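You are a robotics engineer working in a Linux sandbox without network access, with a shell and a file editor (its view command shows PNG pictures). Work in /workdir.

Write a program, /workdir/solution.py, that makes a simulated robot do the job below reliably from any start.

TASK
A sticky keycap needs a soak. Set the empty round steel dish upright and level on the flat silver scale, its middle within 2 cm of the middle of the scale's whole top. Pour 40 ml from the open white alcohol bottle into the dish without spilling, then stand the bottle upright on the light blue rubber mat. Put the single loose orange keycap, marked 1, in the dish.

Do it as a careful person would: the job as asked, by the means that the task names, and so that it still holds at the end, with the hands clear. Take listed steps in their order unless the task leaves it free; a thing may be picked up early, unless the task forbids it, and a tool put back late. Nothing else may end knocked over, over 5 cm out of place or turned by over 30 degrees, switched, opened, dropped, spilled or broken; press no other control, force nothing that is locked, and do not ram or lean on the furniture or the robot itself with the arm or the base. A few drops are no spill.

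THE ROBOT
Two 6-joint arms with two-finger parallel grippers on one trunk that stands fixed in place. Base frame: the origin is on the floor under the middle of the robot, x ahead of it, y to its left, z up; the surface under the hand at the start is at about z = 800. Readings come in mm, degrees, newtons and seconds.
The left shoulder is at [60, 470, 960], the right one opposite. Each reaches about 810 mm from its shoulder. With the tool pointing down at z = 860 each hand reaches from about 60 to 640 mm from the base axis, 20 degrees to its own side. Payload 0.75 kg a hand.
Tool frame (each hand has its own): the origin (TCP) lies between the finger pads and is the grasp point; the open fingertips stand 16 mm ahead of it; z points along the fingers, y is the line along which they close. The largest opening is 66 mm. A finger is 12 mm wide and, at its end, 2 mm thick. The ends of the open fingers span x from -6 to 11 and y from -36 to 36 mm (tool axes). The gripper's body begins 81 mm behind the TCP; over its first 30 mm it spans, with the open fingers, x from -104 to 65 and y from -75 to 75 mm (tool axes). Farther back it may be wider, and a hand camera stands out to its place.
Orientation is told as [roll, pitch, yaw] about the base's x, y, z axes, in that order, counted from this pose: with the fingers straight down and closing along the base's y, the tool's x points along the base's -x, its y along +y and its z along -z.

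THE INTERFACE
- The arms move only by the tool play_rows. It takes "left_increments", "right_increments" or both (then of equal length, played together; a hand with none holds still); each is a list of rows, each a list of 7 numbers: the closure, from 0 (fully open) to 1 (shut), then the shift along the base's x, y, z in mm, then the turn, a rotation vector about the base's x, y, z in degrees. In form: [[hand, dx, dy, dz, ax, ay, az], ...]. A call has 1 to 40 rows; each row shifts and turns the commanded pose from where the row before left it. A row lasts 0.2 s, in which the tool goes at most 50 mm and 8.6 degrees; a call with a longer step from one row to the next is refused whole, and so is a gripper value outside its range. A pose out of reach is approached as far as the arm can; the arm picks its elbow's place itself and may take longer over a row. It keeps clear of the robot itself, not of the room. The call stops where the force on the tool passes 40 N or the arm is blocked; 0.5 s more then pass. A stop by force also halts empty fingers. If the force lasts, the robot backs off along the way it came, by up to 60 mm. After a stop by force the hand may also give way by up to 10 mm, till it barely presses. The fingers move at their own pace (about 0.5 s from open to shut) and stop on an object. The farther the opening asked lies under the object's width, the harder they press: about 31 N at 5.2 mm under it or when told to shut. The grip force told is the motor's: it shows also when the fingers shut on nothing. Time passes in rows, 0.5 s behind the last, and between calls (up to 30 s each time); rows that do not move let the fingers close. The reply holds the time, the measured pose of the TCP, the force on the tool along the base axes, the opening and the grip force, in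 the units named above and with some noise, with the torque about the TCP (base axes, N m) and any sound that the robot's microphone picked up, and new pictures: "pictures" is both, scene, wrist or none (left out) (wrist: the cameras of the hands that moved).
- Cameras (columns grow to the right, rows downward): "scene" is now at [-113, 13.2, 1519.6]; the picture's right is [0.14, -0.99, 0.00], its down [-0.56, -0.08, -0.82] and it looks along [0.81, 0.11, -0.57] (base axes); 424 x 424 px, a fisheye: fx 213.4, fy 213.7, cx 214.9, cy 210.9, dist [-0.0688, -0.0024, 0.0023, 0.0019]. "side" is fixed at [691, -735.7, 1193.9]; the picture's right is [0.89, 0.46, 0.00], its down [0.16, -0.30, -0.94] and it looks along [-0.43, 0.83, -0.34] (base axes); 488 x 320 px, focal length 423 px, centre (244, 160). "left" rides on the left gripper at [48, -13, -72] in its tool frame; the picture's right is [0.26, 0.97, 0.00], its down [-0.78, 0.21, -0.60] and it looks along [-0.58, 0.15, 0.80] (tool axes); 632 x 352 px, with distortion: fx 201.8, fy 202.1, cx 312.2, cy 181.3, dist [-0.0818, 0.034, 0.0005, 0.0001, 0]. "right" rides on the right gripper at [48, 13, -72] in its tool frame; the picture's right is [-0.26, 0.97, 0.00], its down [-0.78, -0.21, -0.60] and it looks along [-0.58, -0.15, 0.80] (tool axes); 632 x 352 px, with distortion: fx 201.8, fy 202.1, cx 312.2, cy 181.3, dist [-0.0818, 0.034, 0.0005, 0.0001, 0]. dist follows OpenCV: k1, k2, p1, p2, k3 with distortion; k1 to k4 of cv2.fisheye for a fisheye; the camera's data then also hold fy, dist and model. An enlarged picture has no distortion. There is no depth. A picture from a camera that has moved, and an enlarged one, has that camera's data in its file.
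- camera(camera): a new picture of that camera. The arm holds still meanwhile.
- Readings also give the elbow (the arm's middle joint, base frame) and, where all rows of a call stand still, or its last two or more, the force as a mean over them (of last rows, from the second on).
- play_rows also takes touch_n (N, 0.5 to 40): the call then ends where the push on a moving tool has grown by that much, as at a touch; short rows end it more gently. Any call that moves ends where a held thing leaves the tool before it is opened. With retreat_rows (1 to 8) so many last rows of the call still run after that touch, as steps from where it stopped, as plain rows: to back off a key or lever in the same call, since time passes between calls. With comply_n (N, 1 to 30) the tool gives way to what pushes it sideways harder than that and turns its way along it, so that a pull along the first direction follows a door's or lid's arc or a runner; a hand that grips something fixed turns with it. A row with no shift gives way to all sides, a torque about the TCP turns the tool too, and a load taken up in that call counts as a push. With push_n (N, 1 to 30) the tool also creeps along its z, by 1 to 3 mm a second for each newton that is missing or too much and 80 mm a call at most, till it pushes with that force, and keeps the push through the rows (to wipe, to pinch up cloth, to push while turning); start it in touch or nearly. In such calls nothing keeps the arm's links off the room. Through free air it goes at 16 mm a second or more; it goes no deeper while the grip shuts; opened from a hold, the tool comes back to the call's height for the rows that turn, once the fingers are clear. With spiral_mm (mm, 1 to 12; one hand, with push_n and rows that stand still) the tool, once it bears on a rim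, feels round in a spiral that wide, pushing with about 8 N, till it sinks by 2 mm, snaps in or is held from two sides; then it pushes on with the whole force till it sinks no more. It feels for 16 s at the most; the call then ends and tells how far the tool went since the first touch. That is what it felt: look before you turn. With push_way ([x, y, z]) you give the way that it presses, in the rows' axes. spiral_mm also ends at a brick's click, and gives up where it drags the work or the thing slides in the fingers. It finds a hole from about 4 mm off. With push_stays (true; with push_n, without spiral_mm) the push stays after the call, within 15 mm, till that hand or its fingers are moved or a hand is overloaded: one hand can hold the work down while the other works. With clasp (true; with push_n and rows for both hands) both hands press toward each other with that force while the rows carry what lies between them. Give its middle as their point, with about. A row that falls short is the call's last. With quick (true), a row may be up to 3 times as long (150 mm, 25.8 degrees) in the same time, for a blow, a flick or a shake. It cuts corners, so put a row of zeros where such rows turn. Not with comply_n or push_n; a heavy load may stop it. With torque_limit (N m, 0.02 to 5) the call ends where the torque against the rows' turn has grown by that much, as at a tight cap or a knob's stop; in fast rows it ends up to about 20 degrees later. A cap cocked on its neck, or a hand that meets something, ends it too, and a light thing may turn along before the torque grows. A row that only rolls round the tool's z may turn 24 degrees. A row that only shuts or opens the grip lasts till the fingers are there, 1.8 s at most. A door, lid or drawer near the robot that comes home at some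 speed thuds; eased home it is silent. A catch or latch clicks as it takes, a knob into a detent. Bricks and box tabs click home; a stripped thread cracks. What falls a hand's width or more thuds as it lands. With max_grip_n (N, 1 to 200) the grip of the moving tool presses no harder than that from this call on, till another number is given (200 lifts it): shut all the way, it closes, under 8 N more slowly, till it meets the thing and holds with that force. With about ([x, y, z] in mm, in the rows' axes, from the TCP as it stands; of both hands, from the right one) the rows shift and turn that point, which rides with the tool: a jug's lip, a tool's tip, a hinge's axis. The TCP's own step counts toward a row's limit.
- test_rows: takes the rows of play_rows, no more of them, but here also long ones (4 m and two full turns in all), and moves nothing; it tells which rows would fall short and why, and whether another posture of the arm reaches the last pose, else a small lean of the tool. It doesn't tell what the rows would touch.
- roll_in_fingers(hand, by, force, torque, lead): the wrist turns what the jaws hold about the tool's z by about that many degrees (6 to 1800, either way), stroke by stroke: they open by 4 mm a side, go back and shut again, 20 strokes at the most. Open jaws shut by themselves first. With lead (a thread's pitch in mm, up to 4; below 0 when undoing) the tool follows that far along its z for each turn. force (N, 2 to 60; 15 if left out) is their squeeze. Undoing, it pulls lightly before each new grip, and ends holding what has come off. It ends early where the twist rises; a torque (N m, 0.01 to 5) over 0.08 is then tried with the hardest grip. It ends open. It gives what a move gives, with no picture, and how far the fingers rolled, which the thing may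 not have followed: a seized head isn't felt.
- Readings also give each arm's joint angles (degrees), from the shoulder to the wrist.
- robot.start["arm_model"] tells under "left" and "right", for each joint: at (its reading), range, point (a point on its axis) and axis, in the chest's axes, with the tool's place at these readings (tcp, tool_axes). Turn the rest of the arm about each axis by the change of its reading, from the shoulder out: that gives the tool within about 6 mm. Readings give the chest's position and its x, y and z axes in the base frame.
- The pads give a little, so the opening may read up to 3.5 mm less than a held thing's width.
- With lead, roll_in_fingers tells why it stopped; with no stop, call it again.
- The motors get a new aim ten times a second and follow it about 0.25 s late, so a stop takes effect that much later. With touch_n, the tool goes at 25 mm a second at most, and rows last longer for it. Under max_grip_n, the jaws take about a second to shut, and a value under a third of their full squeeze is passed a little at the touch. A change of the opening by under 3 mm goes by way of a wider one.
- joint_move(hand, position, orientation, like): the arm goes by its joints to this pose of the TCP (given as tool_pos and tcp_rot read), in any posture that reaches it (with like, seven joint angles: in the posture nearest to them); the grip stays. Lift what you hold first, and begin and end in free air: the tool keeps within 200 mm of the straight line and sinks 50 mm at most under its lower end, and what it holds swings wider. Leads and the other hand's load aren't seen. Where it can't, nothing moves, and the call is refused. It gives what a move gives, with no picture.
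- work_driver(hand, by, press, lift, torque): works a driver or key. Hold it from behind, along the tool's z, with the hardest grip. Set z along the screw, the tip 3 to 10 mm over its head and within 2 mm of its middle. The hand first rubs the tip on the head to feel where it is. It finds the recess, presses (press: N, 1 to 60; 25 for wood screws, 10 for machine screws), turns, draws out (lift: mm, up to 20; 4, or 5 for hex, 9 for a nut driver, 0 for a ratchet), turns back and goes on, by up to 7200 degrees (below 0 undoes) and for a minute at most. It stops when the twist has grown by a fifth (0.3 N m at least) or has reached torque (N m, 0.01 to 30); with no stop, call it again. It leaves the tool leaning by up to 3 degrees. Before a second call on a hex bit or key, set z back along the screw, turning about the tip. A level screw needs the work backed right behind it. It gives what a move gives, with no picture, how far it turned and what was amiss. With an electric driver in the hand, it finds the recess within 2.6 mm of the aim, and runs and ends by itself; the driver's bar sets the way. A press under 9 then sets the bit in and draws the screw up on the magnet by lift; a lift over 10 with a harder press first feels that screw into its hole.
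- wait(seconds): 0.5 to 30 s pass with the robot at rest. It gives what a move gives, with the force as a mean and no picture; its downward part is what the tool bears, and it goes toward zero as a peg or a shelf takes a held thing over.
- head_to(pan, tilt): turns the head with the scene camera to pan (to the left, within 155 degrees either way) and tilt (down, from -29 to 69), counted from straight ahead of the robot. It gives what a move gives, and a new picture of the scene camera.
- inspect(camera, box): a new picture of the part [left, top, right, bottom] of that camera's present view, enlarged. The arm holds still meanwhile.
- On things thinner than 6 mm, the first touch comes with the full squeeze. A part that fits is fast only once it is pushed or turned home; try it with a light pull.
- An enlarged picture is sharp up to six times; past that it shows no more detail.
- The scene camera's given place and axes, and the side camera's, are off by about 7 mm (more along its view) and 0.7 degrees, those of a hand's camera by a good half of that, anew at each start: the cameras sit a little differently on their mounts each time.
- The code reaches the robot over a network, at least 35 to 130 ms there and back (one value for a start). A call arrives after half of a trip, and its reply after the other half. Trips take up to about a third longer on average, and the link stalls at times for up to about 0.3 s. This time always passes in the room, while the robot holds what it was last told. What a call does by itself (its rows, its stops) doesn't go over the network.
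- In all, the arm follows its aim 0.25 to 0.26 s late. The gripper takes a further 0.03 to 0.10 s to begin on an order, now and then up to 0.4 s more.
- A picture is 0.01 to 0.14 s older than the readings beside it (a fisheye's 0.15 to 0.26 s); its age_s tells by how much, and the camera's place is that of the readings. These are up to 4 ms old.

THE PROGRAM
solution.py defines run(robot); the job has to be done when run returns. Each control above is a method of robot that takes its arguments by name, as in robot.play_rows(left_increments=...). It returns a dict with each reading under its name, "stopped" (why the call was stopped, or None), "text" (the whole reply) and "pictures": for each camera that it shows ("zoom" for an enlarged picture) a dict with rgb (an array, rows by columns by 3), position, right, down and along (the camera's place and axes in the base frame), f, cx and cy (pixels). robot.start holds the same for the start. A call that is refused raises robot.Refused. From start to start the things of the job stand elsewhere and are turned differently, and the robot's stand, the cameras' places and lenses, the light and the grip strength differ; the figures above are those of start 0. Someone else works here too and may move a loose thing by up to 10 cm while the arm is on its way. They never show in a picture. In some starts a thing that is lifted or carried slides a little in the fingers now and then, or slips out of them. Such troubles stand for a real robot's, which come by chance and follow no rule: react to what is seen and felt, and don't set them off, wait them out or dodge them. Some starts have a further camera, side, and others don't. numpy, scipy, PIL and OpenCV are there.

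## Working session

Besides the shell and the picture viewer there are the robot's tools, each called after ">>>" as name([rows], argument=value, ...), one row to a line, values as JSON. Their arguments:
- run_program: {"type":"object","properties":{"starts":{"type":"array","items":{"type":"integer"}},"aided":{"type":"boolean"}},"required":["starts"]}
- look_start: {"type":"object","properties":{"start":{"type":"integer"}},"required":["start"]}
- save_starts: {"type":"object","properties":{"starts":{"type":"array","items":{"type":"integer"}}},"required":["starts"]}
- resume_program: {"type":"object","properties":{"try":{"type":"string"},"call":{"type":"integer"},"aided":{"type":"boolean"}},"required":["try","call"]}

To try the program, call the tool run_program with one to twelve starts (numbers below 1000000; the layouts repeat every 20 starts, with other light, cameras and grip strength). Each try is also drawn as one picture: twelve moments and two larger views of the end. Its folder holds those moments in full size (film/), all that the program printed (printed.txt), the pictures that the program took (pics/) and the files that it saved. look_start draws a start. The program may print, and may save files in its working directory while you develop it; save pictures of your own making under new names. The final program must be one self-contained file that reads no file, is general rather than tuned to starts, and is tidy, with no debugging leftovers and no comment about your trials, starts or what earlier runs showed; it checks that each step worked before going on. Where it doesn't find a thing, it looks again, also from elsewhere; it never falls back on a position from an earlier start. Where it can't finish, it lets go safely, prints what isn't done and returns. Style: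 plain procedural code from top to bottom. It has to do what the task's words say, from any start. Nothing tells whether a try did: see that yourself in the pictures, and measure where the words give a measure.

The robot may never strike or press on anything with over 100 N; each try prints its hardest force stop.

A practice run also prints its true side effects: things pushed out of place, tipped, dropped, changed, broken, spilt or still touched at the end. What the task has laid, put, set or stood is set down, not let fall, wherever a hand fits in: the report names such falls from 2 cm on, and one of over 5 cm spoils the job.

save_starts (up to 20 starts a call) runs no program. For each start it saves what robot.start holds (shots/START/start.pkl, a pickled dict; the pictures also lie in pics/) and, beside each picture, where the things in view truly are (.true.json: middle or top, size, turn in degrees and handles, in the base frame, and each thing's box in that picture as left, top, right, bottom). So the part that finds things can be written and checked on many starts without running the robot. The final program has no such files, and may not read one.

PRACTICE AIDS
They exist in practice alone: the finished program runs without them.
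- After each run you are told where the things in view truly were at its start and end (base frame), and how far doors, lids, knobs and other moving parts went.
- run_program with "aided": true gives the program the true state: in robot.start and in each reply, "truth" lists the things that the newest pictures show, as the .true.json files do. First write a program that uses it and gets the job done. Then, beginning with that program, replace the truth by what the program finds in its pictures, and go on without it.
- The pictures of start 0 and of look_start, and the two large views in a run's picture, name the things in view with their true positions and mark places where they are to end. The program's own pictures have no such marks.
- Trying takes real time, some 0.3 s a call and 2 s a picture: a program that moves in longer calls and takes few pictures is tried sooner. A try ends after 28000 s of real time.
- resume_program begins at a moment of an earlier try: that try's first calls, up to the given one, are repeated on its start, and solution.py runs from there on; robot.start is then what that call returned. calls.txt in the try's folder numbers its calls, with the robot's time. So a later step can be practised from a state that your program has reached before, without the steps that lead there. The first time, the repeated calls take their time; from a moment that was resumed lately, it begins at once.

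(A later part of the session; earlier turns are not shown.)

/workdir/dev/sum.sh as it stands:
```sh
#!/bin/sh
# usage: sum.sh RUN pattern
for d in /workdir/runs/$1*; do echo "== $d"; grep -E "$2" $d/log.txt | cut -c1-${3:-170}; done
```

```bash
cd /workdir && for s in 42 44; do echo == $s; grep -E '^(take|search|TROUBLE)' runs/014_start$s/log.txt | cut -c1-150 | head -22; done; dev/sum.sh 014 'swing lowest' | awk '/lowest/{if($3<m||!m)m=$3; if($5<r||!r)r=$5} END{print m,r}'; dev/sum.sh 014 '^in hand' | awk -F'[][]' '/==/{print;next} {split($2,a," "); s=0; for(i in a) s+=a[i]^2; if(s>4) print}' | cut -c1-150; dev/sum.sh 014 '^true'
```

```text
== 42
search dish [248.  338.7 800. ] None 0.77
take 0 [248.  338.7 800. ] [249.  339.4 800. ] 0.61
take 0 [249.  339.4 800. ] [249.  339.1 800. ] 0.75
take 1 [249.  339.1 800. ] None 0.46
TROUBLE a thing was not where it had been seen
search dish [267.1 292.8 800. ] None 0.82
take 0 [267.1 292.8 800. ] [268.6 292.3 800. ] 0.74
take 1 [268.6 292.3 800. ] [268.4 292.6 800. ] 0.63
take 2 [268.4 292.6 800. ] [267.4 292.6 800. ] 0.59
take 2 [267.4 292.6 800. ] [267.7 292.6 800. ] 0.56
search dish [348.5  65.7 818. ] None 0.94
search bottle [ 269.5 -248.8  800. ] None [0.76, 0.13, 0.11, 0.18, 0.08]
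take 0 [ 269.5 -248.8  800. ] [ 269.5 -249.8  801. ] 0.77
take 1 [ 269.5 -249.8  801. ] [ 269.  -251.3  801. ] 0.75
take 2 [ 269.  -251.3  801. ] [ 269.5 -250.8  800.5] 0.71
search dish [348.   65.5 818. ] None 0.94
search bottle [585.  -98.9 800. ] None [0.77, 0.14, 0.23, 0.08, 0.33]
search keycap [ 331.2 -204.9  800.    -0.9] None [0.79]
take 0 [ 331.2 -204.9  800.    -0.9] [ 331.6 -204.7  800.     0.9] [0.9]
take 1 [ 331.6 -204.7  800.     0.9] [ 331.6 -204.9  800.     0. ] [0.92]
take 2 [ 331.6 -204.9  800.     0. ] [ 331.6 -204.8  800.     0.9] [0.89]
search dish [347.5  65.7 818. ] None 0.94
== 44
search dish [438.5 288.3 800. ] None 0.84
take 0 [438.5 288.3 800. ] [437.8 288.6 800. ] 0.70
take 0 [437.8 288.6 800. ] [438.8 288.3 800. ] 0.81
take 1 [438.8 288.3 800. ] [437.5 287.5 800. ] 0.59
take 2 [437.5 287.5 800. ] None 0.53
TROUBLE a thing was not where it had been seen
search dish [438.5 288.3 800. ] None 0.84
take 0 [438.5 288.3 800. ] [438.8 288.5 800. ] 0.84
take 1 [438.8 288.5 800. ] [437.5 288.3 800. ] 0.59
take 2 [437.5 288.3 800. ] None 0.54
TROUBLE a thing was not where it had been seen
search dish [438.5 288.3 800. ] None 0.84
take 0 [438.5 288.3 800. ] [438.8 288.7 800. ] 0.86
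take 1 [438.8 288.7 800. ] [438.6 288.4 800. ] 0.59
take 2 [438.6 288.4 800. ] [438.3 288.  800. ] 0.55
search dish [344.4  59.4 818. ] None 0.94
search bottle [ 257. -232.  800.] None [0.72, 0.13, 0.1, 0.15, -0.0]
take 0 [ 257. -232.  800.] [ 257.5 -233.   800.5] 0.71
take 1 [ 257.5 -233.   800.5] [ 257.5 -233.5  800. ] 0.70
take 2 [ 257.5 -233.5  800. ] [ 257.5 -233.   800. ] 0.70
take 2 [ 257.5 -233.   800. ] [ 258.  -232.5  800.5] 0.70
search dish [344.5  59.4 818. ] None 0.94
983.01 17.05
== /workdir/runs/014_start41
in hand [-0.5 -1.5  1.4  0.  -3.5  0. ] 0.58 [11.   1.5 65.3] true ([262.0, -85.0, 924.0], 2, [858.0, 989.0])
in hand [-3.1 -1.5  0.6  0.   0.5  0. ] 0.60 [ 8.1  3.  63.3] true ([423.0, 68.0, 921.0], 5, [854.0, 987.0])
in hand [ 1.8  1.   1.   0.  -1.5  0. ] 0.71 [10.1  2.  66.2] true ([400.0, 85.0, 880.0], 66, [831.0, 929.0])
in hand [ 1.8  1.5  0.   0.  -3.   0. ] 0.63 [14.2  0.5 67. ] true ([517.0, -92.0, 919.0], 1, [854.0, 983.0])
in hand [ 0.7  0.  -1.6  0.   1.   0. ] 0.63 [14.7  0.5 66.8] true ([521.0, -93.0, 888.0], 3, [822.0, 953.0])
== /workdir/runs/014_start42
in hand [ 0.1  0.   1.5  0.  -1.5  0. ] 0.75 [ 8.5  1.5 66.4] true ([406.0, 33.0, 874.0], 63, [814.0, 935.0])
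== /workdir/runs/014_start43
in hand [ 1.9 -0.5  0.8  0.  -0.5  0. ] 0.68 [ 9.   0.5 66.9] true ([400.0, -97.0, 864.0], 1, [800.0, 929.0])
in hand [-0.1  0.  -1.6  0.   1.5  0. ] 0.68 [ 9.   0.  65.7] true ([424.0, 66.0, 923.0], 2, [859.0, 988.0])
in hand [ 1.8  0.   2.7  0.  -2.   0. ] 0.76 [10.1  0.  68.4] true ([398.0, 82.0, 892.0], 46, [822.0, 962.0])
in hand [-1.6 -0.5 -1.3  0.   1.   0. ] 0.76 [ 9.1  0.5 66.5] true ([401.0, 98.0, 901.0], 57, [837.0, 965.0])
== /workdir/runs/014_start44
== /workdir/runs/014_start59
in hand [ 0.1  0.   1.5  0.  -1.5  0. ] 0.73 [ 7.5  0.  66.8] true ([454.0, 88.0, 888.0], 61, [832.0, 943.0])
in hand [-1.   0.  -2.9  0.   2.   0. ] 0.71 [ 7.1  0.  65. ] true ([456.0, 88.0, 879.0], 74, [835.0, 923.0])
in hand [ 0.6  0.   2.6  0.  -2.   0. ] 0.72 [ 7.6  0.  66.7] true ([454.0, 79.0, 868.0], 76, [825.0, 910.0])
in hand [-0.7  0.  -3.3  0.   2.   0. ] 0.69 [ 7.6  0.  65. ] true ([632.0, -45.0, 924.0], 2, [859.0, 990.0])
in hand [-0.1  0.   2.7  0.  -2.   0. ] 0.70 [ 7.7  0.  66.2] true ([625.0, -43.0, 892.0], 1, [828.0, 957.0])
== /workdir/runs/014_start41
true ([247.0, 327.0, 851.0], 1, [835.0, 867.0])
true ([344.0, 121.0, 849.0], 1, [833.0, 866.0])
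true ([347.0, 121.0, 834.0], 1, [818.0, 850.0])
true ([328.0, -151.0, 877.0], 1, [873.0, 882.0])
true ([340.0, 103.0, 891.0], 21, [884.0, 899.0]) dish None [345.2 112.7 818. ] 0.35
true ([346.0, 118.0, 840.0], 20, [833.0, 847.0]) ([347.0, 121.0, 833.0], 0, [818.0, 849.0])
== /workdir/runs/014_start42
true ([266.0, 296.0, 855.0], 1, [839.0, 871.0])
true ([352.0, 72.0, 851.0], 1, [835.0, 867.0])
true ([349.0, 69.0, 834.0], 1, [818.0, 850.0])
true ([332.0, -201.0, 882.0], 13, [875.0, 888.0])
true ([343.0, 62.0, 896.0], 17, [888.0, 904.0]) dish None [348.   65.5 818. ] 0.32
true ([350.0, 67.0, 840.0], 16, [833.0, 848.0]) ([349.0, 69.0, 833.0], 0, [818.0, 849.0])
== /workdir/runs/014_start43
true ([321.0, 327.0, 855.0], 2, [838.0, 872.0])
true ([345.0, 121.0, 849.0], 2, [833.0, 866.0])
true ([347.0, 120.0, 834.0], 2, [817.0, 851.0])
true ([329.0, -153.0, 877.0], 10, [871.0, 883.0])
true ([332.0, 101.0, 891.0], 29, [882.0, 901.0]) dish None [344.  121.9 818. ] 0.29
true ([347.0, 116.0, 841.0], 27, [831.0, 850.0]) ([348.0, 120.0, 833.0], 0, [818.0, 849.0])
== /workdir/runs/014_start44
true ([441.0, 301.0, 854.0], 1, [838.0, 871.0])
true ([347.0, 73.0, 852.0], 1, [836.0, 869.0])
true ([348.0, 70.0, 834.0], 0, [818.0, 849.0])
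true ([328.0, -203.0, 880.0], 9, [874.0, 886.0])
true ([350.0, 57.0, 894.0], 15, [886.0, 902.0]) dish None [344.5  59.4 818. ] 0.27
true ([348.0, 66.0, 842.0], 14, [835.0, 850.0]) ([349.0, 70.0, 833.0], 0, [818.0, 849.0])
== /workdir/runs/014_start59
true ([468.0, 392.0, 855.0], 1, [839.0, 871.0])
true ([399.0, 128.0, 854.0], 1, [838.0, 870.0])
true ([400.0, 119.0, 835.0], 1, [819.0, 851.0])
true ([380.0, -150.0, 876.0], 1, [871.0, 880.0])
true ([384.0, 96.0, 882.0], 31, [874.0, 891.0]) dish None [395.3 118.1 818. ] 0.31
true ([401.0, 117.0, 839.0], 30, [831.0, 848.0]) ([400.0, 118.0, 833.0], 0, [818.0, 849.0])
```

```bash
cd /workdir && wc -l src/*.py && cat src/a_head.py && cat dev/build.sh
```

```text
  318 src/a_head.py
  233 src/b_find.py
  202 src/c_arm.py
  359 src/d_job.py
   15 src/z_debug.py
 1127 total
"""Soak a keycap: dish on the scale, 40 ml of alcohol into it, bottle on the mat, keycap in the dish.

The head camera maps the bench. The hand cameras find their own true places on that map by the
bench's speckles, which corrects the arms' readings. The scale's display meters the pour.
Lengths are in mm and angles in degrees. A pose is a 4 x 4 matrix in the base frame.
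"""
import itertools
from types import SimpleNamespace

import cv2
import numpy as np
from scipy.ndimage import map_coordinates
from scipy.optimize import least_squares
from scipy.spatial.transform import Rotation

STEPS = ["set the dish on the scale", "pour 40 ml", "stand the bottle on the mat", "put the keycap in the dish"]
GRAMS_TO_POUR = 40 * 0.786  # isopropyl alcohol
GRAMS_A_DEGREE = 4.7  # what leaves the bottle as it tips further

BENCH = 800.0
SCALE_TOP = BENCH + 18
SCALE_SIZE = (217.0, 167.8)
DISPLAY_AT, DISPLAY_SIZE, DIGITS_AT = -85.5, (24.0, 61.0), -83.5
DIGIT_SHAPES = [
    "  .++.      ++.     .++.     .++.       .+.   .+++++    ..+.   .++++++.   .++.     .++.  ",
    " .##+#.   .+##.    +#++#+   +#++#+     .##+   +#++++   .+#+#+  .+##+##.  +#++#+   +#+##. ",
    " ++..+#   +++#.   .++. +#. .#+  +#.    +##+   ++       +#. ++      .+#. .#+  +#. .#+ .+#.",
    ".#+  +#.    .#.    .   +#.  ++  +#.   +#.#+   #+...   .#+          .#.  .#+  +#. .#+  +#.",
    ".#+  +#.    .#.       .#+    .++#+   .#..#+  .#####+  .#++++.     .#+    +#++#+  .#+  +#+",
    ".#+  +#.    +#.      .##.    .#+#+   ++ .#+  .++..##. .##++##.    +#.    .##+#+   ##++##+",
    ".#+  +#.    +#+     .##.        +#. .#...#+       +#+ .#+  +#.   .##    .#+  +#.  .+#++#.",
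    ".#+  +#.    +#.    .#+.     ..  .#+ +######+  .   .#+ .#+  .#.   .#+    .#+  .#+      +#.",
    " +#..##    .+#+.. .##....  .#+  +#. ....+#+. .#+..+#.  ##..+#.   +#.    .#+  +#.  ++..## ",
    " .####.   ######+ .######.  +####+.     .#+   +####+   .####+    ##.     +####+.  +####. ",
    "  .++.    .......  .......   .++.        ..    ....     ....     ..       .++.     ....  ",
]
MAT_TOP = BENCH + 3
CARRY_HEIGHT = BENCH + 60
DISH_RADIUS, DISH_HEIGHT, DISH_FLOOR, DISH_FLARE = 35.3, 30.0, 3.0, 15.0
BOTTLE_HEIGHT, BOTTLE_WAIST, BOTTLE_RADIUS, NECK_RADIUS = 128.0, 65.0, 25.0, 11.0
RING_HEIGHT, RING_RADIUS = 111.0, 12.8
BOTTLE_PROFILE = [(6, 25), (88, 25), (96, 23), (109, 13.8), (113, 11), (127, 11)]
KEY_FOOT, KEY_TOP, KEY_HEIGHT = 9.0, 6.5, 9.0
FINGER_OUTLINE = [(14.3, 45.8, -10), (9.1, 34.4, 16), (9.1, 33, 16), (-0.7, 33, 16), (-10.6, 35.4, -14)]

SIDE = {"left": 1, "right": -1}
UPPER_ARM, FOREARM, HAND_LENGTH, UPPER_ARM_LEAN = 305.8, 300.0, 200.0, 11.23
JOINT_RANGE = np.array([[-175, -104, 2, -175, 2, -175], [175, 70, 178, 175, 126, 175]])
JOINT_PLAY = np.array([0.1, 0.7, 0.2, 0.05, 0.05, 0.05])
FULL_OPENING, FINGER_MIDDLE, FINGER_END = 66.0, 3.0, 16.0
FAST, STEADY, SLOW = 36.0, 20.0, 8.0  # mm a row

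MAP_BOX = (170.0, -540.0, 790.0, 580.0)
MAP_STEP = 0.8
UP = np.array([0.0, 0.0, 1.0])
FINGERS_DOWN = np.diag([-1.0, 1.0, -1.0])


# ---------------------------------------------------------------- geometry

def turn(vector):
    """The matrix of a rotation vector."""
    return cv2.Rodrigues(np.radians(np.asarray(vector, float)))[0]


def turn_vector(matrix):
    return Rotation.from_matrix(matrix).as_rotvec(degrees=True)


def unit(vector):
    return vector / np.linalg.norm(vector, axis=-1, keepdims=True)


def heading(angle):
    """The level direction at this angle from the base's x."""
    angle = np.radians(angle)
    return np.stack([np.cos(angle), np.sin(angle), 0 * angle], -1)


def bearing(vector):
    return np.degrees(np.arctan2(vector[1], vector[0]))


def at(point, height):
    return np.array([point[0], point[1], height], float)


def apart(a, b):
    """The level distance of two points."""
    return float(np.hypot(a[0] - b[0], a[1] - b[1]))


def pose_of(place, axes=np.eye(3)):
    pose = np.eye(4)
    pose[:3, :3], pose[:3, 3] = axes, place
    return pose


def moved(pose, shift):
    return pose_of(pose[:3, 3] + shift, pose[:3, :3])


def backed(pose, distance):
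    return moved(pose, -distance * pose[:3, 2])


def step_between(start, end):
    """The shift and the turn that lead from one pose to another."""
    return np.r_[end[:3, 3] - start[:3, 3], turn_vector(end[:3, :3] @ start[:3, :3].T)]


def aim(azimuth, lean, roll=0):
    """The tool's axes: rolled about the vertical, then leant so that the fingers point toward azimuth."""
    return turn(UP * azimuth) @ turn([0, -lean, 0]) @ turn(UP * roll) @ FINGERS_DOWN


def lattice(*axes):
    return np.array(list(itertools.product(*axes)), float)


def climb(score, start, span, rounds=4, count=7):
    """The best values near start, by ever finer lattices; score rates many at once."""
    best, span = np.asarray(start, float), np.asarray(span, float)
    for _ in range(rounds):
        tries = best + lattice(*[np.linspace(-s, s, count) for s in span])
        scores = score(tries)
        best, span = tries[np.argmax(scores)], span * 2.4 / (count - 1)
    return best, float(scores.max())


# ---------------------------------------------------------------- cameras

def view_of(picture):
    axes = np.array([picture["right"], picture["down"], picture["along"]], float).T
    return dict(rgb=picture["rgb"].astype(np.float32), place=np.array(picture["position"], float),
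                axes=Rotation.from_matrix(axes).as_matrix(), model=picture.get("model"), dist=picture.get("dist"),
                f=np.array([picture["f"], picture.get("fy", picture["f"])]),
                centre=np.array([picture["cx"], picture["cy"]]) - 0.5)


def shifted(view, error):
    """The view with its camera shifted by error[:3] and turned by error[3:]."""
    return dict(view, place=view["place"] + error[:3], axes=turn(error[3:]) @ view["axes"])


def project(view, points):
    local = (np.asarray(points, float) - view["place"]) @ view["axes"]
    xy = local[..., :2] / np.maximum(local[..., 2:], 1e-3)
    k = view["dist"]
    if view["model"] == "fisheye":
        r = np.linalg.norm(xy, axis=-1, keepdims=True) + 1e-9
        t = np.arctan(r)
        xy = xy * t * (1 + k[0] * t ** 2 + k[1] * t ** 4 + k[2] * t ** 6 + k[3] * t ** 8) / r
    elif view["model"] == "radial":
        x, y = np.clip(xy[..., 0], -4, 4), np.clip(xy[..., 1], -4, 4)
        rr = x * x + y * y
        gain = 1 + k[0] * rr + k[1] * rr ** 2 + k[4] * rr ** 3
        xy = np.stack([x * gain + 2 * k[2] * x * y + k[3] * (rr + 2 * x * x),
                       y * gain + 2 * k[3] * x * y + k[2] * (rr + 2 * y * y)], -1)
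    return xy * view["f"] + view["centre"]


def rays(view, pixels):
    xy = (np.asarray(pixels, float) - view["centre"]) / view["f"]
    if view["model"] == "radial":
        xy = cv2.undistortPointsIter(xy.reshape(-1, 1, 2), np.eye(3), np.array(view["dist"], float), None, None,
                                     (cv2.TERM_CRITERIA_COUNT, 15, 0)).reshape(xy.shape)
    return np.concatenate([xy, np.ones_like(xy[..., :1])], -1) @ view["axes"].T


def on_level(view, directions, height):
    """Where rays of this view meet a level plane."""
    return view["place"] + directions * (height - view["place"][2]) / np.minimum(directions[..., 2:], -1e-3)


def sample(image, pixels):
    return map_coordinates(image, [pixels[..., 1], pixels[..., 0]], order=1)


def inside(view, pixels):
    """How many pixels these places lie within the picture's border."""
    rows, columns = view["rgb"].shape[:2]
    return np.minimum(pixels, [columns - 1, rows - 1] - pixels).min(-1)


def paint(views, points):
    """The colours that the views show at a 2-D array of points; black where none sees them."""
    total, weights = np.zeros(points.shape, np.float32), np.zeros(points.shape[:2], np.float32)
    for view in views:
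        pixels = project(view, points).astype(np.float32)
        weight = np.clip(inside(view, pixels), 0, 30).astype(np.float32)
        total += cv2.remap(view["rgb"], pixels, None, cv2.INTER_LINEAR) * weight[..., None]
        weights += weight
    return total / np.maximum(weights, 1e-6)[..., None]


def from_above(views, height, box=MAP_BOX, step=MAP_STEP):
    """A level plane as seen from above (rows along x, columns along y), and each pixel's place."""
    x, y = np.meshgrid(np.arange(box[0], box[2], step), np.arange(box[1], box[3], step), indexing="ij")
    points = np.dstack([x, y, np.full_like(x, height)])
    return paint(views, points), points


def around(point, reach):
    return point[0] - reach, point[1] - reach, point[0] + reach, point[1] + reach


def blur(image, sigma):
    return cv2.GaussianBlur(image, (0, 0), sigma)


def brightness(rgb):
    return np.log(rgb.mean(-1) + 8)


def slopes(image, sigma):
    image = blur(image, sigma)
    return cv2.Sobel(image, cv2.CV_32F, 1, 0) / 8, cv2.Sobel(image, cv2.CV_32F, 0, 1) / 8


def edge_field(rgb, sigma):
    """Edges of either sign as a complex field: twice their angle, and a strength of up to 1."""
    gx, gy = slopes(np.log(rgb + 8), sigma)
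    field = ((gx + 1j * gy) ** 2).mean(-1)
    return field / (np.abs(field) + (0.02 / sigma) ** 2)


def outline_score(field, pixels):
    """How well lines (..., points, 2) lie on edges of their own direction, from -1 to 1."""
    along = np.gradient(pixels, axis=-2)
    along = along[..., 0] + 1j * along[..., 1]
    return -(sample(field, pixels) * np.conj(along) ** 2 / (np.abs(along) ** 2 + 1e-9)).real.mean(-1)


def best_view(views, point):
    return max(views, key=lambda view: inside(view, project(view, point)))


# ---------------------------------------------------------------- where the cameras truly are

def speckles(grey):
    level = np.log(grey + 8)
    return blur(level, 0.7) - blur(level, 4)


def expected_picture(view, bench_map):
    """The mapped bench top as this view should show it."""
    rows, columns = view["rgb"].shape[:2]
    coarse = np.dstack(np.meshgrid(np.arange(columns // 2), np.arange(rows // 2))) * 2 + 0.5
    directions = cv2.resize(rays(view, coarse), (2 * columns, 2 * rows))
    cells = (on_level(view, directions, BENCH)[..., 1::-1] - MAP_BOX[1::-1]) / MAP_STEP
    fine = cv2.remap(bench_map, cells.astype(np.float32), None, cv2.INTER_LINEAR)
    return cv2.resize(fine, (columns, rows), interpolation=cv2.INTER_AREA)


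def match_patches(expected, seen, reach, half, least):
    """Pairs of pixels where a patch of the expected picture is found in the seen one."""
    pattern, padded = speckles(expected), np.pad(speckles(seen), reach)
    pairs = []
    for y in range(half, seen.shape[0] - half - 1, 14):
        for x in range(half, seen.shape[1] - half - 1, 14):
            window = np.s_[y - half:y + half + 1, x - half:x + half + 1]
            if expected[window].min() < 5 or pattern[window].std() < 0.012:
                continue
            area = padded[y - half:y + half + 1 + 2 * reach, x - half:x + half + 1 + 2 * reach]
            fit = cv2.matchTemplate(area, pattern[window], cv2.TM_CCOEFF_NORMED)
            _, peak, _, (i, j) = cv2.minMaxLoc(fit)
            if peak > least and 0 < i < 2 * reach and 0 < j < 2 * reach:
                dx = (fit[j, i - 1] - fit[j, i + 1]) / (2 * (fit[j, i - 1] + fit[j, i + 1] - 2 * peak) - 1e-9)
                dy = (fit[j - 1, i] - fit[j + 1, i]) / (2 * (fit[j - 1, i] + fit[j + 1, i] - 2 * peak) - 1e-9)
                pairs.append((x, y, x + i - reach + dx, y + j - reach + dy))
    return np.array(pairs).reshape(-1, 4)


def locate_view(view, bench_map):
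    """The view with its camera where the bench's speckles put it, or None."""
    error, seen = np.zeros(6), view["rgb"].mean(-1)
    for reach, half, least in [(45, 12, 0.45), (7, 10, 0.55), (3, 10, 0.6)]:
        guess = shifted(view, error)
        pairs = match_patches(expected_picture(guess, bench_map), seen, reach, half, least)
        if len(pairs) < 12:
            return None
        points, pixels = on_level(guess, rays(guess, pairs[:, :2]), BENCH), pairs[:, 2:]
        flat = rays(dict(view, axes=np.eye(3)), pixels)[:, :2]
        homography, agree = cv2.findHomography(points[:, :2], flat, cv2.RANSAC, 0.012 if reach > 7 else 0.006,
                                               maxIters=5000)
        if homography is None:
            return None
        points, pixels = points[agree[:, 0] > 0], pixels[agree[:, 0] > 0]
        error = least_squares(lambda e: np.r_[(project(shifted(view, e), points) - pixels).ravel(),
                                              e[:3] / 60, e[3:] / 15], error, loss="soft_l1", f_scale=0.5).x
    misses = np.linalg.norm(project(shifted(view, error), points) - pixels, axis=1)
    plausible = np.linalg.norm(error[:3]) < 70 and np.linalg.norm(error[3:]) < 14
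    return shifted(view, error) if plausible and (misses < 0.8).sum() >= 25 else None


def mount_shift(views):
    """How far a hand camera sits from its given place, by the open fingers' outlines.

    The views are in the tool's frame. Also gives the fit's quality, from 0 to 1.
    """
    corners = np.array(FINGER_OUTLINE)
    line = np.vstack([np.linspace(corners[i], corners[i + 1], n + 2)[1:-1] for i, n in [(0, 20), (2, 10), (3, 20)]])
    shift = np.zeros(3)
    for sigma, span, count in [(3.0, 16, 17), (1.5, 3, 9), (0.8, 0.8, 7)]:
        levels = [blur(brightness(view["rgb"]), sigma) for view in views]

        def score(tries):
            total = 0
            for (view, level), side in itertools.product(zip(views, levels), (1, -1)):
                pixels = project(view, line * [1, side, 1] - tries[:, None])
                outward = unit(np.gradient(pixels, axis=1))[..., ::-1] * [-side, side] * sigma
                step = sample(level, pixels + outward) - sample(level, pixels - outward)
                total = total + np.tanh(step / 0.6).mean(1)
            return total / (2 * len(views))

        shift, quality = climb(score, shift, [span] * 3, 1, count)
    return shift, quality
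#!/bin/sh
cd /workdir
if [ "$1" = final ]; then cat src/[a-y]_*.py | grep -v '#DBG$' > solution.py; else cat src/*.py $1 > solution.py; fi
python3 -c "import ast;ast.parse(open('solution.py').read())" && wc -l solution.py
```

```bash
cd /workdir && cat src/b_find.py
```

```text
# ---------------------------------------------------------------- finding the things

def scale_points(scale, local):
    """Points given on the scale's top (x away from its display, y to the left) in the base frame."""
    local = np.asarray(local, float)
    return at(scale, SCALE_TOP) + local[..., :1] * heading(scale[2]) + local[..., 1:2] * heading(scale[2] + 90)


def on_scale(scale, place):
    local = (at(place, 0) - at(scale, 0)) @ turn(UP * scale[2])
    return bool(np.all(np.abs(local[:2]) < np.array(SCALE_SIZE) / 2))


def find_scale(views):
    """The scale's middle and heading (x, y, angle): a bright slab with a dark display at one end."""
    step = 3.0
    rgb, points = from_above(views, SCALE_TOP, step=step)
    level = np.clip(brightness(rgb) - np.median(brightness(rgb)), 0, 0.6) / 0.6
    level *= rgb.min(-1) > 0.68 * rgb.max(-1)
    x, y = np.mgrid[-50:51, -50:51] * step
    found = (0, None)
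    for angle in range(0, 360, 5):
        along, across = np.tensordot([heading(angle)[:2], heading(angle + 90)[:2]], [x, y], 1)
        beyond = np.maximum(abs(along) - SCALE_SIZE[0] / 2, abs(across) - SCALE_SIZE[1] / 2)
        display = (abs(along - DISPLAY_AT) < DISPLAY_SIZE[0] / 2) & (abs(across) < DISPLAY_SIZE[1] / 2)
        slab, border = (beyond < 0) & (beyond > -15), (beyond > 0) & (beyond < 12)
        kernel = slab / slab.sum() - border / border.sum() - 0.15 * display / display.sum()
        _, score, _, (j, i) = cv2.minMaxLoc(cv2.filter2D(level, -1, kernel, borderType=cv2.BORDER_CONSTANT))
        if score > found[0]:
            found = (score, np.r_[points[i, j, :2], angle])
    return found[1] if found[0] > 0.4 else None


def fit_scale(views, scale, loose):
    """Refines the scale by its edges. With loose, its known size also tells the camera's error."""
    places, outward = [], []
    for axis, side in itertools.product((0, 1), (1, -1)):
        out = side * np.eye(2)[axis]
        for t in np.arange(-SCALE_SIZE[1 - axis] / 2 + 22, SCALE_SIZE[1 - axis] / 2 - 20, 4):
            places.append(out * SCALE_SIZE[axis] / 2 + t * np.eye(2)[1 - axis])
            outward.append(out)
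    places, outward = np.array(places), np.array(outward)
    values = np.r_[scale, np.zeros(6)]
    for reach in (14, 4, 2):
        offsets = np.arange(-reach, reach, 0.25)
        points = scale_points(values[:3], places[:, None] + outward[:, None] * offsets[:, None])
        grey = paint([shifted(view, values[3:]) for view in views], points).mean(-1)
        fall = -np.gradient(cv2.GaussianBlur(grey, (9, 1), 2), axis=1)
        edges = points[np.arange(len(places)), fall.argmax(1)]
        directions = (edges - views[0]["place"] - values[3:6]) @ turn(values[6:])

        def misses(v):
            seen = on_level(shifted(views[0], v[3:]), directions @ turn(v[6:]).T, SCALE_TOP)
            normals = scale_points(v[:3], outward) - at(v, SCALE_TOP)
            miss = ((seen - scale_points(v[:3], places)) * normals).sum(1)
            return np.r_[miss, v[3:] / ([1, 1, 7, 0.7, 0.7, 0.1] if loose else 1e-4)]

        fit = least_squares(misses, values, loss="cauchy", f_scale=reach / 6)
        values = fit.x
    good = np.mean(np.abs(fit.fun[:len(places)]) < 1) > 0.55
    return (values[:3], values[3:]) if good else (None, None)


def find_dish(views, floor, box=MAP_BOX):
    """The middle of the foot of the dish, standing upright at this height, or None."""
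    rgb, points = from_above(views, floor + DISH_HEIGHT, box, 1.0)
    field = edge_field(rgb, 1.0)
    y, x = np.mgrid[-40:41, -40:41]
    sectors = []
    for middle in range(0, 360, 60):
        band = np.exp(-(np.hypot(x, y) - DISH_RADIUS) ** 2 / 2) * (np.cos(np.arctan2(y, x) - np.radians(middle)) > 0.86)
        kernel = band * np.exp(2j * np.arctan2(y, x)) / band.sum()
        sectors.append(cv2.filter2D(field.real, -1, kernel.real) + cv2.filter2D(field.imag, -1, kernel.imag))
    colourless = (rgb.min(-1) > 0.6 * rgb.max(-1)).astype(np.float32)
    score = np.sort(sectors, axis=0)[1:4].mean(0) * cv2.blur(colourless, (45, 45))
    _, quality, _, (j, i) = cv2.minMaxLoc(score)
    rim = heading(np.arange(0, 360, 3))[:, 1::-1] * DISH_RADIUS
    (dj, di), _ = climb(lambda tries: outline_score(field, tries[:, None] + rim + [j, i]), [0, 0], [1.5, 1.5], 2)
    DEBUG.update(dish=round(quality, 2), last=round(quality, 2))  #DBG
    return at(points[i, j] + [di, dj, 0], floor) if quality > 0.55 else None


def blueness(rgb):
    return (rgb[..., 2] - rgb[..., :2].mean(-1)) / (rgb.sum(-1) + 30)


def bottle_scores(view, feet, axes, sigma):
    """Rates poses of the bottle by its outline, mouth and blue ring."""
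    field, blue = edge_field(view["rgb"], sigma), blur(blueness(view["rgb"]), sigma)
    heights = np.arange(BOTTLE_PROFILE[0][0], BOTTLE_PROFILE[-1][0], 3.0)
    radii = np.interp(heights, *np.transpose(BOTTLE_PROFILE))
    arc, circle = heading(np.linspace(-70, 70, 13)), heading(np.arange(0, 360, 15))
    feet, axes = feet[:, None], axes[:, None]
    rise = ((view["place"] - feet) * axes).sum(-1)
    toward = view["place"] - feet - rise[..., None] * axes
    distance, toward = np.linalg.norm(toward, axis=-1), unit(toward)
    across = np.cross(axes, toward)

    def pixels(*values):
        height, radius, cos, sin = (np.asarray(value)[..., None] for value in values)
        return project(view, feet + height * axes + radius * (cos * toward + sin * across))

    cos = np.clip((radii + np.gradient(radii, heights) * (rise - heights)) / distance, -0.8, 0.8)
    sides = sum(outline_score(field, pixels(heights, radii, cos, s * np.sqrt(1 - cos ** 2))) for s in (1, -1))
    mouth = outline_score(field, pixels(BOTTLE_HEIGHT, NECK_RADIUS - 1, circle[:, 0], circle[:, 1]))
    ring, neck, slope = (sample(blue, pixels(RING_HEIGHT + dh, r, arc[:, 0], arc[:, 1]))
                         for dh, r in [(0, RING_RADIUS), (7, NECK_RADIUS), (-7, RING_RADIUS + 3.5)])
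    return 0.25 * sides + 0.1 * mouth + 0.4 * np.tanh((ring - np.maximum(neck, slope)) / 0.1).mean(-1)


def fit_bottle(view, pose, spans):
    """The bottle's pose near a guess, and the fit's quality. Spans bound its shift and its pitch about the waist."""
    leads, waist = np.zeros((1, 4)), pose[:3] @ [0, 0, BOTTLE_WAIST, 1]
    pixel = np.linalg.norm(waist - view["place"]) / view["f"][0]
    for step in (2.0, 1.0, 0.5):
        steps = lattice(*[np.arange(-round(span / step), round(span / step) + 1) for span in spans])
        tries = np.unique((leads[:, None] + step * steps).reshape(-1, 4), axis=0)
        axes = heading(tries[:, 3])[:, [1, 2, 0]] @ pose[:3, :3].T
        feet = waist + tries[:, :3] @ pose[:3, :3].T - BOTTLE_WAIST * axes
        scores = bottle_scores(view, feet, axes, max(0.8, 0.5 * step / pixel))
        leads, spans = tries[np.argsort(-scores)[:25]], np.minimum(spans, step / 2)
    return pose_of(feet[scores.argmax()], pose[:3, :3] @ turn([0, leads[0, 3], 0])), scores.max()


def find_bottle(views, floor, box=MAP_BOX):
    """The foot of the upright bottle, or None. Thin blue lines are tried as its ring."""
    rgb, points = from_above(views, floor + RING_HEIGHT, box)
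    lines = cv2.morphologyEx(blur(blueness(rgb), 0.8), cv2.MORPH_TOPHAT, np.ones((9, 9), np.uint8))
    y, x = np.mgrid[-24:25, -24:25] * MAP_STEP
    band = np.exp(-(np.hypot(x, y) - RING_RADIUS) ** 2 / 4)
    rings = cv2.filter2D(lines, -1, band / band.sum())
    fits = []
    for _ in range(5):
        _, _, _, (j, i) = cv2.minMaxLoc(rings)
        cv2.circle(rings, (j, i), 30, 0, -1)
        fits.append(fit_bottle(best_view(views, points[i, j]), pose_of(at(points[i, j], floor)), [6, 6, 0, 0]))
    pose, quality = max(fits, key=lambda fit: fit[1])
    DEBUG.update(bottle=[round(float(f[1]), 2) for f in fits])  #DBG
    return pose[:3, 3] if quality > 0.4 else None


def orangeness(rgb):
    red, green, blue = np.moveaxis(rgb, -1, 0)
    return np.minimum(red - 1.15 * green, 2.5 * (green - blue)) / (red + 20)


def fit_keycap(view, middle):
    """The keycap's foot and heading near a guess, and how well its shape fits the orange patch."""
    centre = project(view, middle + UP * KEY_HEIGHT / 2)
    half = int(24 * view["f"][0] / np.linalg.norm(view["place"] - middle)) + 6
    patch = np.clip(orangeness(cv2.getRectSubPix(view["rgb"], (2 * half + 1,) * 2, tuple(centre))) / 0.3, 0, 1)
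    patch = cv2.morphologyEx(cv2.resize(patch, None, fx=2, fy=2), cv2.MORPH_CLOSE, np.ones((half // 3 | 1,) * 2))

    def score(tries):
        scores = []
        for x, y, angle in tries:
            corners = heading(angle + np.arange(45, 360, 90)) * np.sqrt(2)
            solid = np.vstack([corners * KEY_FOOT, corners * KEY_TOP + UP * KEY_HEIGHT]) + [x, y, middle[2]]
            pixels = (project(view, solid) - centre + half) * 2 + 0.5
            shape = cv2.fillConvexPoly(np.zeros_like(patch), cv2.convexHull(np.int32(pixels * 16)), 1, shift=4)
            scores.append(np.minimum(shape, patch).sum() / (np.maximum(shape, patch).sum() + 1e-6))
        return np.array(scores)

    (x, y, angle), quality = climb(score, [middle[0], middle[1], 0], [6, 6, 40])
    return np.array([x, y, middle[2], angle]), quality


def find_keycap(views, floor, box=MAP_BOX):
    """The foot and heading (x, y, z, angle) of the lone orange keycap, or None."""
    rgb, points = from_above(views, floor + KEY_HEIGHT / 2, box)
    mask = cv2.morphologyEx(np.uint8(orangeness(blur(rgb, 0.8)) > 0.15), cv2.MORPH_CLOSE, np.ones((5, 5)))
    count, labels, stats, _ = cv2.connectedComponentsWithStats(mask)
    fits = []
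    for label in range(1, count):
        if 120 < stats[label, cv2.CC_STAT_AREA] * MAP_STEP ** 2 < 900:
            middle = points[labels == label].mean(0)
            fits.append(fit_keycap(best_view(views, middle), at(middle, floor)))
    DEBUG.update(keycap=[round(float(f[1]), 2) for f in fits], last=[round(float(f[1]), 2) for f in fits])  #DBG
    keycap, quality = max(fits, key=lambda fit: fit[1], default=(None, 0))
    return keycap if quality > 0.55 else None


def keycap_in_dish(views, dish):
    """Whether a reddish patch lies within the rim; the liquid dulls the keycap's orange."""
    rgb, points = from_above(views, dish[2] + DISH_HEIGHT, around(dish, DISH_RADIUS))
    red, green, _ = blur(rgb, 1.0)[np.linalg.norm((points - dish)[..., :2], axis=-1) < DISH_RADIUS - 2].T
    redness = (red - green) / (red + green + 20)
    LOG("redness", [int((redness > np.median(redness) + t).sum() * MAP_STEP ** 2) for t in (0.03, 0.06, 0.1)])  #DBG
    return (redness > np.median(redness) + 0.06).sum() * MAP_STEP ** 2 > 60


def mat_room(views):
    """Places on the light blue mat, and how much bare mat lies around each."""
    step = 2.0
    rgb, points = from_above(views, MAT_TOP, step=step)
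    rgb = blur(rgb, 0.8)
    rgb = rgb / np.median(rgb[rgb.min(-1) > 5], axis=0)
    red, green, blue = np.moveaxis(rgb, -1, 0)
    mask = np.uint8((blue > 1.3 * red) & (green > 1.15 * red) & (blue > 1.05 * green) & (blue > 1.1))
    count, labels, stats, _ = cv2.connectedComponentsWithStats(mask)
    if count < 2 or stats[1:, cv2.CC_STAT_AREA].max() * step ** 2 < 15000:
        return None
    mat = np.uint8(labels == 1 + stats[1:, cv2.CC_STAT_AREA].argmax())
    room = cv2.distanceTransform(cv2.morphologyEx(mat, cv2.MORPH_CLOSE, np.ones((3, 3))), cv2.DIST_L2, 5) * step
    DEBUG.update(mat=room)  #DBG
    return points[room > 0], room[room > 0]


def on_mat(mat, foot):
    outline = cv2.convexHull(np.float32(mat[0][:, :2]))
    return cv2.pointPolygonTest(outline, (float(foot[0]), float(foot[1])), True) > BOTTLE_RADIUS - 3


def digit_cell(view, scale, middle, size):
    """The darkness of the display around the place of one digit."""
    x, y = np.meshgrid(np.arange(21, -22, -1) * size / 2, np.arange(17, -18, -1) * size / 2, indexing="ij")
    return -blur(brightness(paint([view], scale_points(scale, np.dstack([x + DIGITS_AT, y + middle])))), 1.0)


def read_display(view, scale):
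    """The grams that the scale shows, or None."""
    ink = np.float32([[" .+#".index(mark) for mark in row] for row in DIGIT_SHAPES])
    shapes = [cv2.resize(ink[:, 9 * digit:9 * digit + 8], (24, 33)) for digit in range(10)]
    for size, middles in [(0.9, [20.5, 9.6, -1.3]), (1, [16.3, 4.3]), (1, [10.3])]:
        cells = [digit_cell(view, scale, middle, size) for middle in middles]
        fits = np.array([[cv2.matchTemplate(cell, shape, cv2.TM_CCOEFF_NORMED).max() for shape in shapes]
                         for cell in cells])
        DEBUG.update(fits=np.sort(fits, axis=1)[:, -2:])  #DBG
        if fits.max(1).min() > 0.8:
            return int("".join(map(str, fits.argmax(1))))
    return None
```

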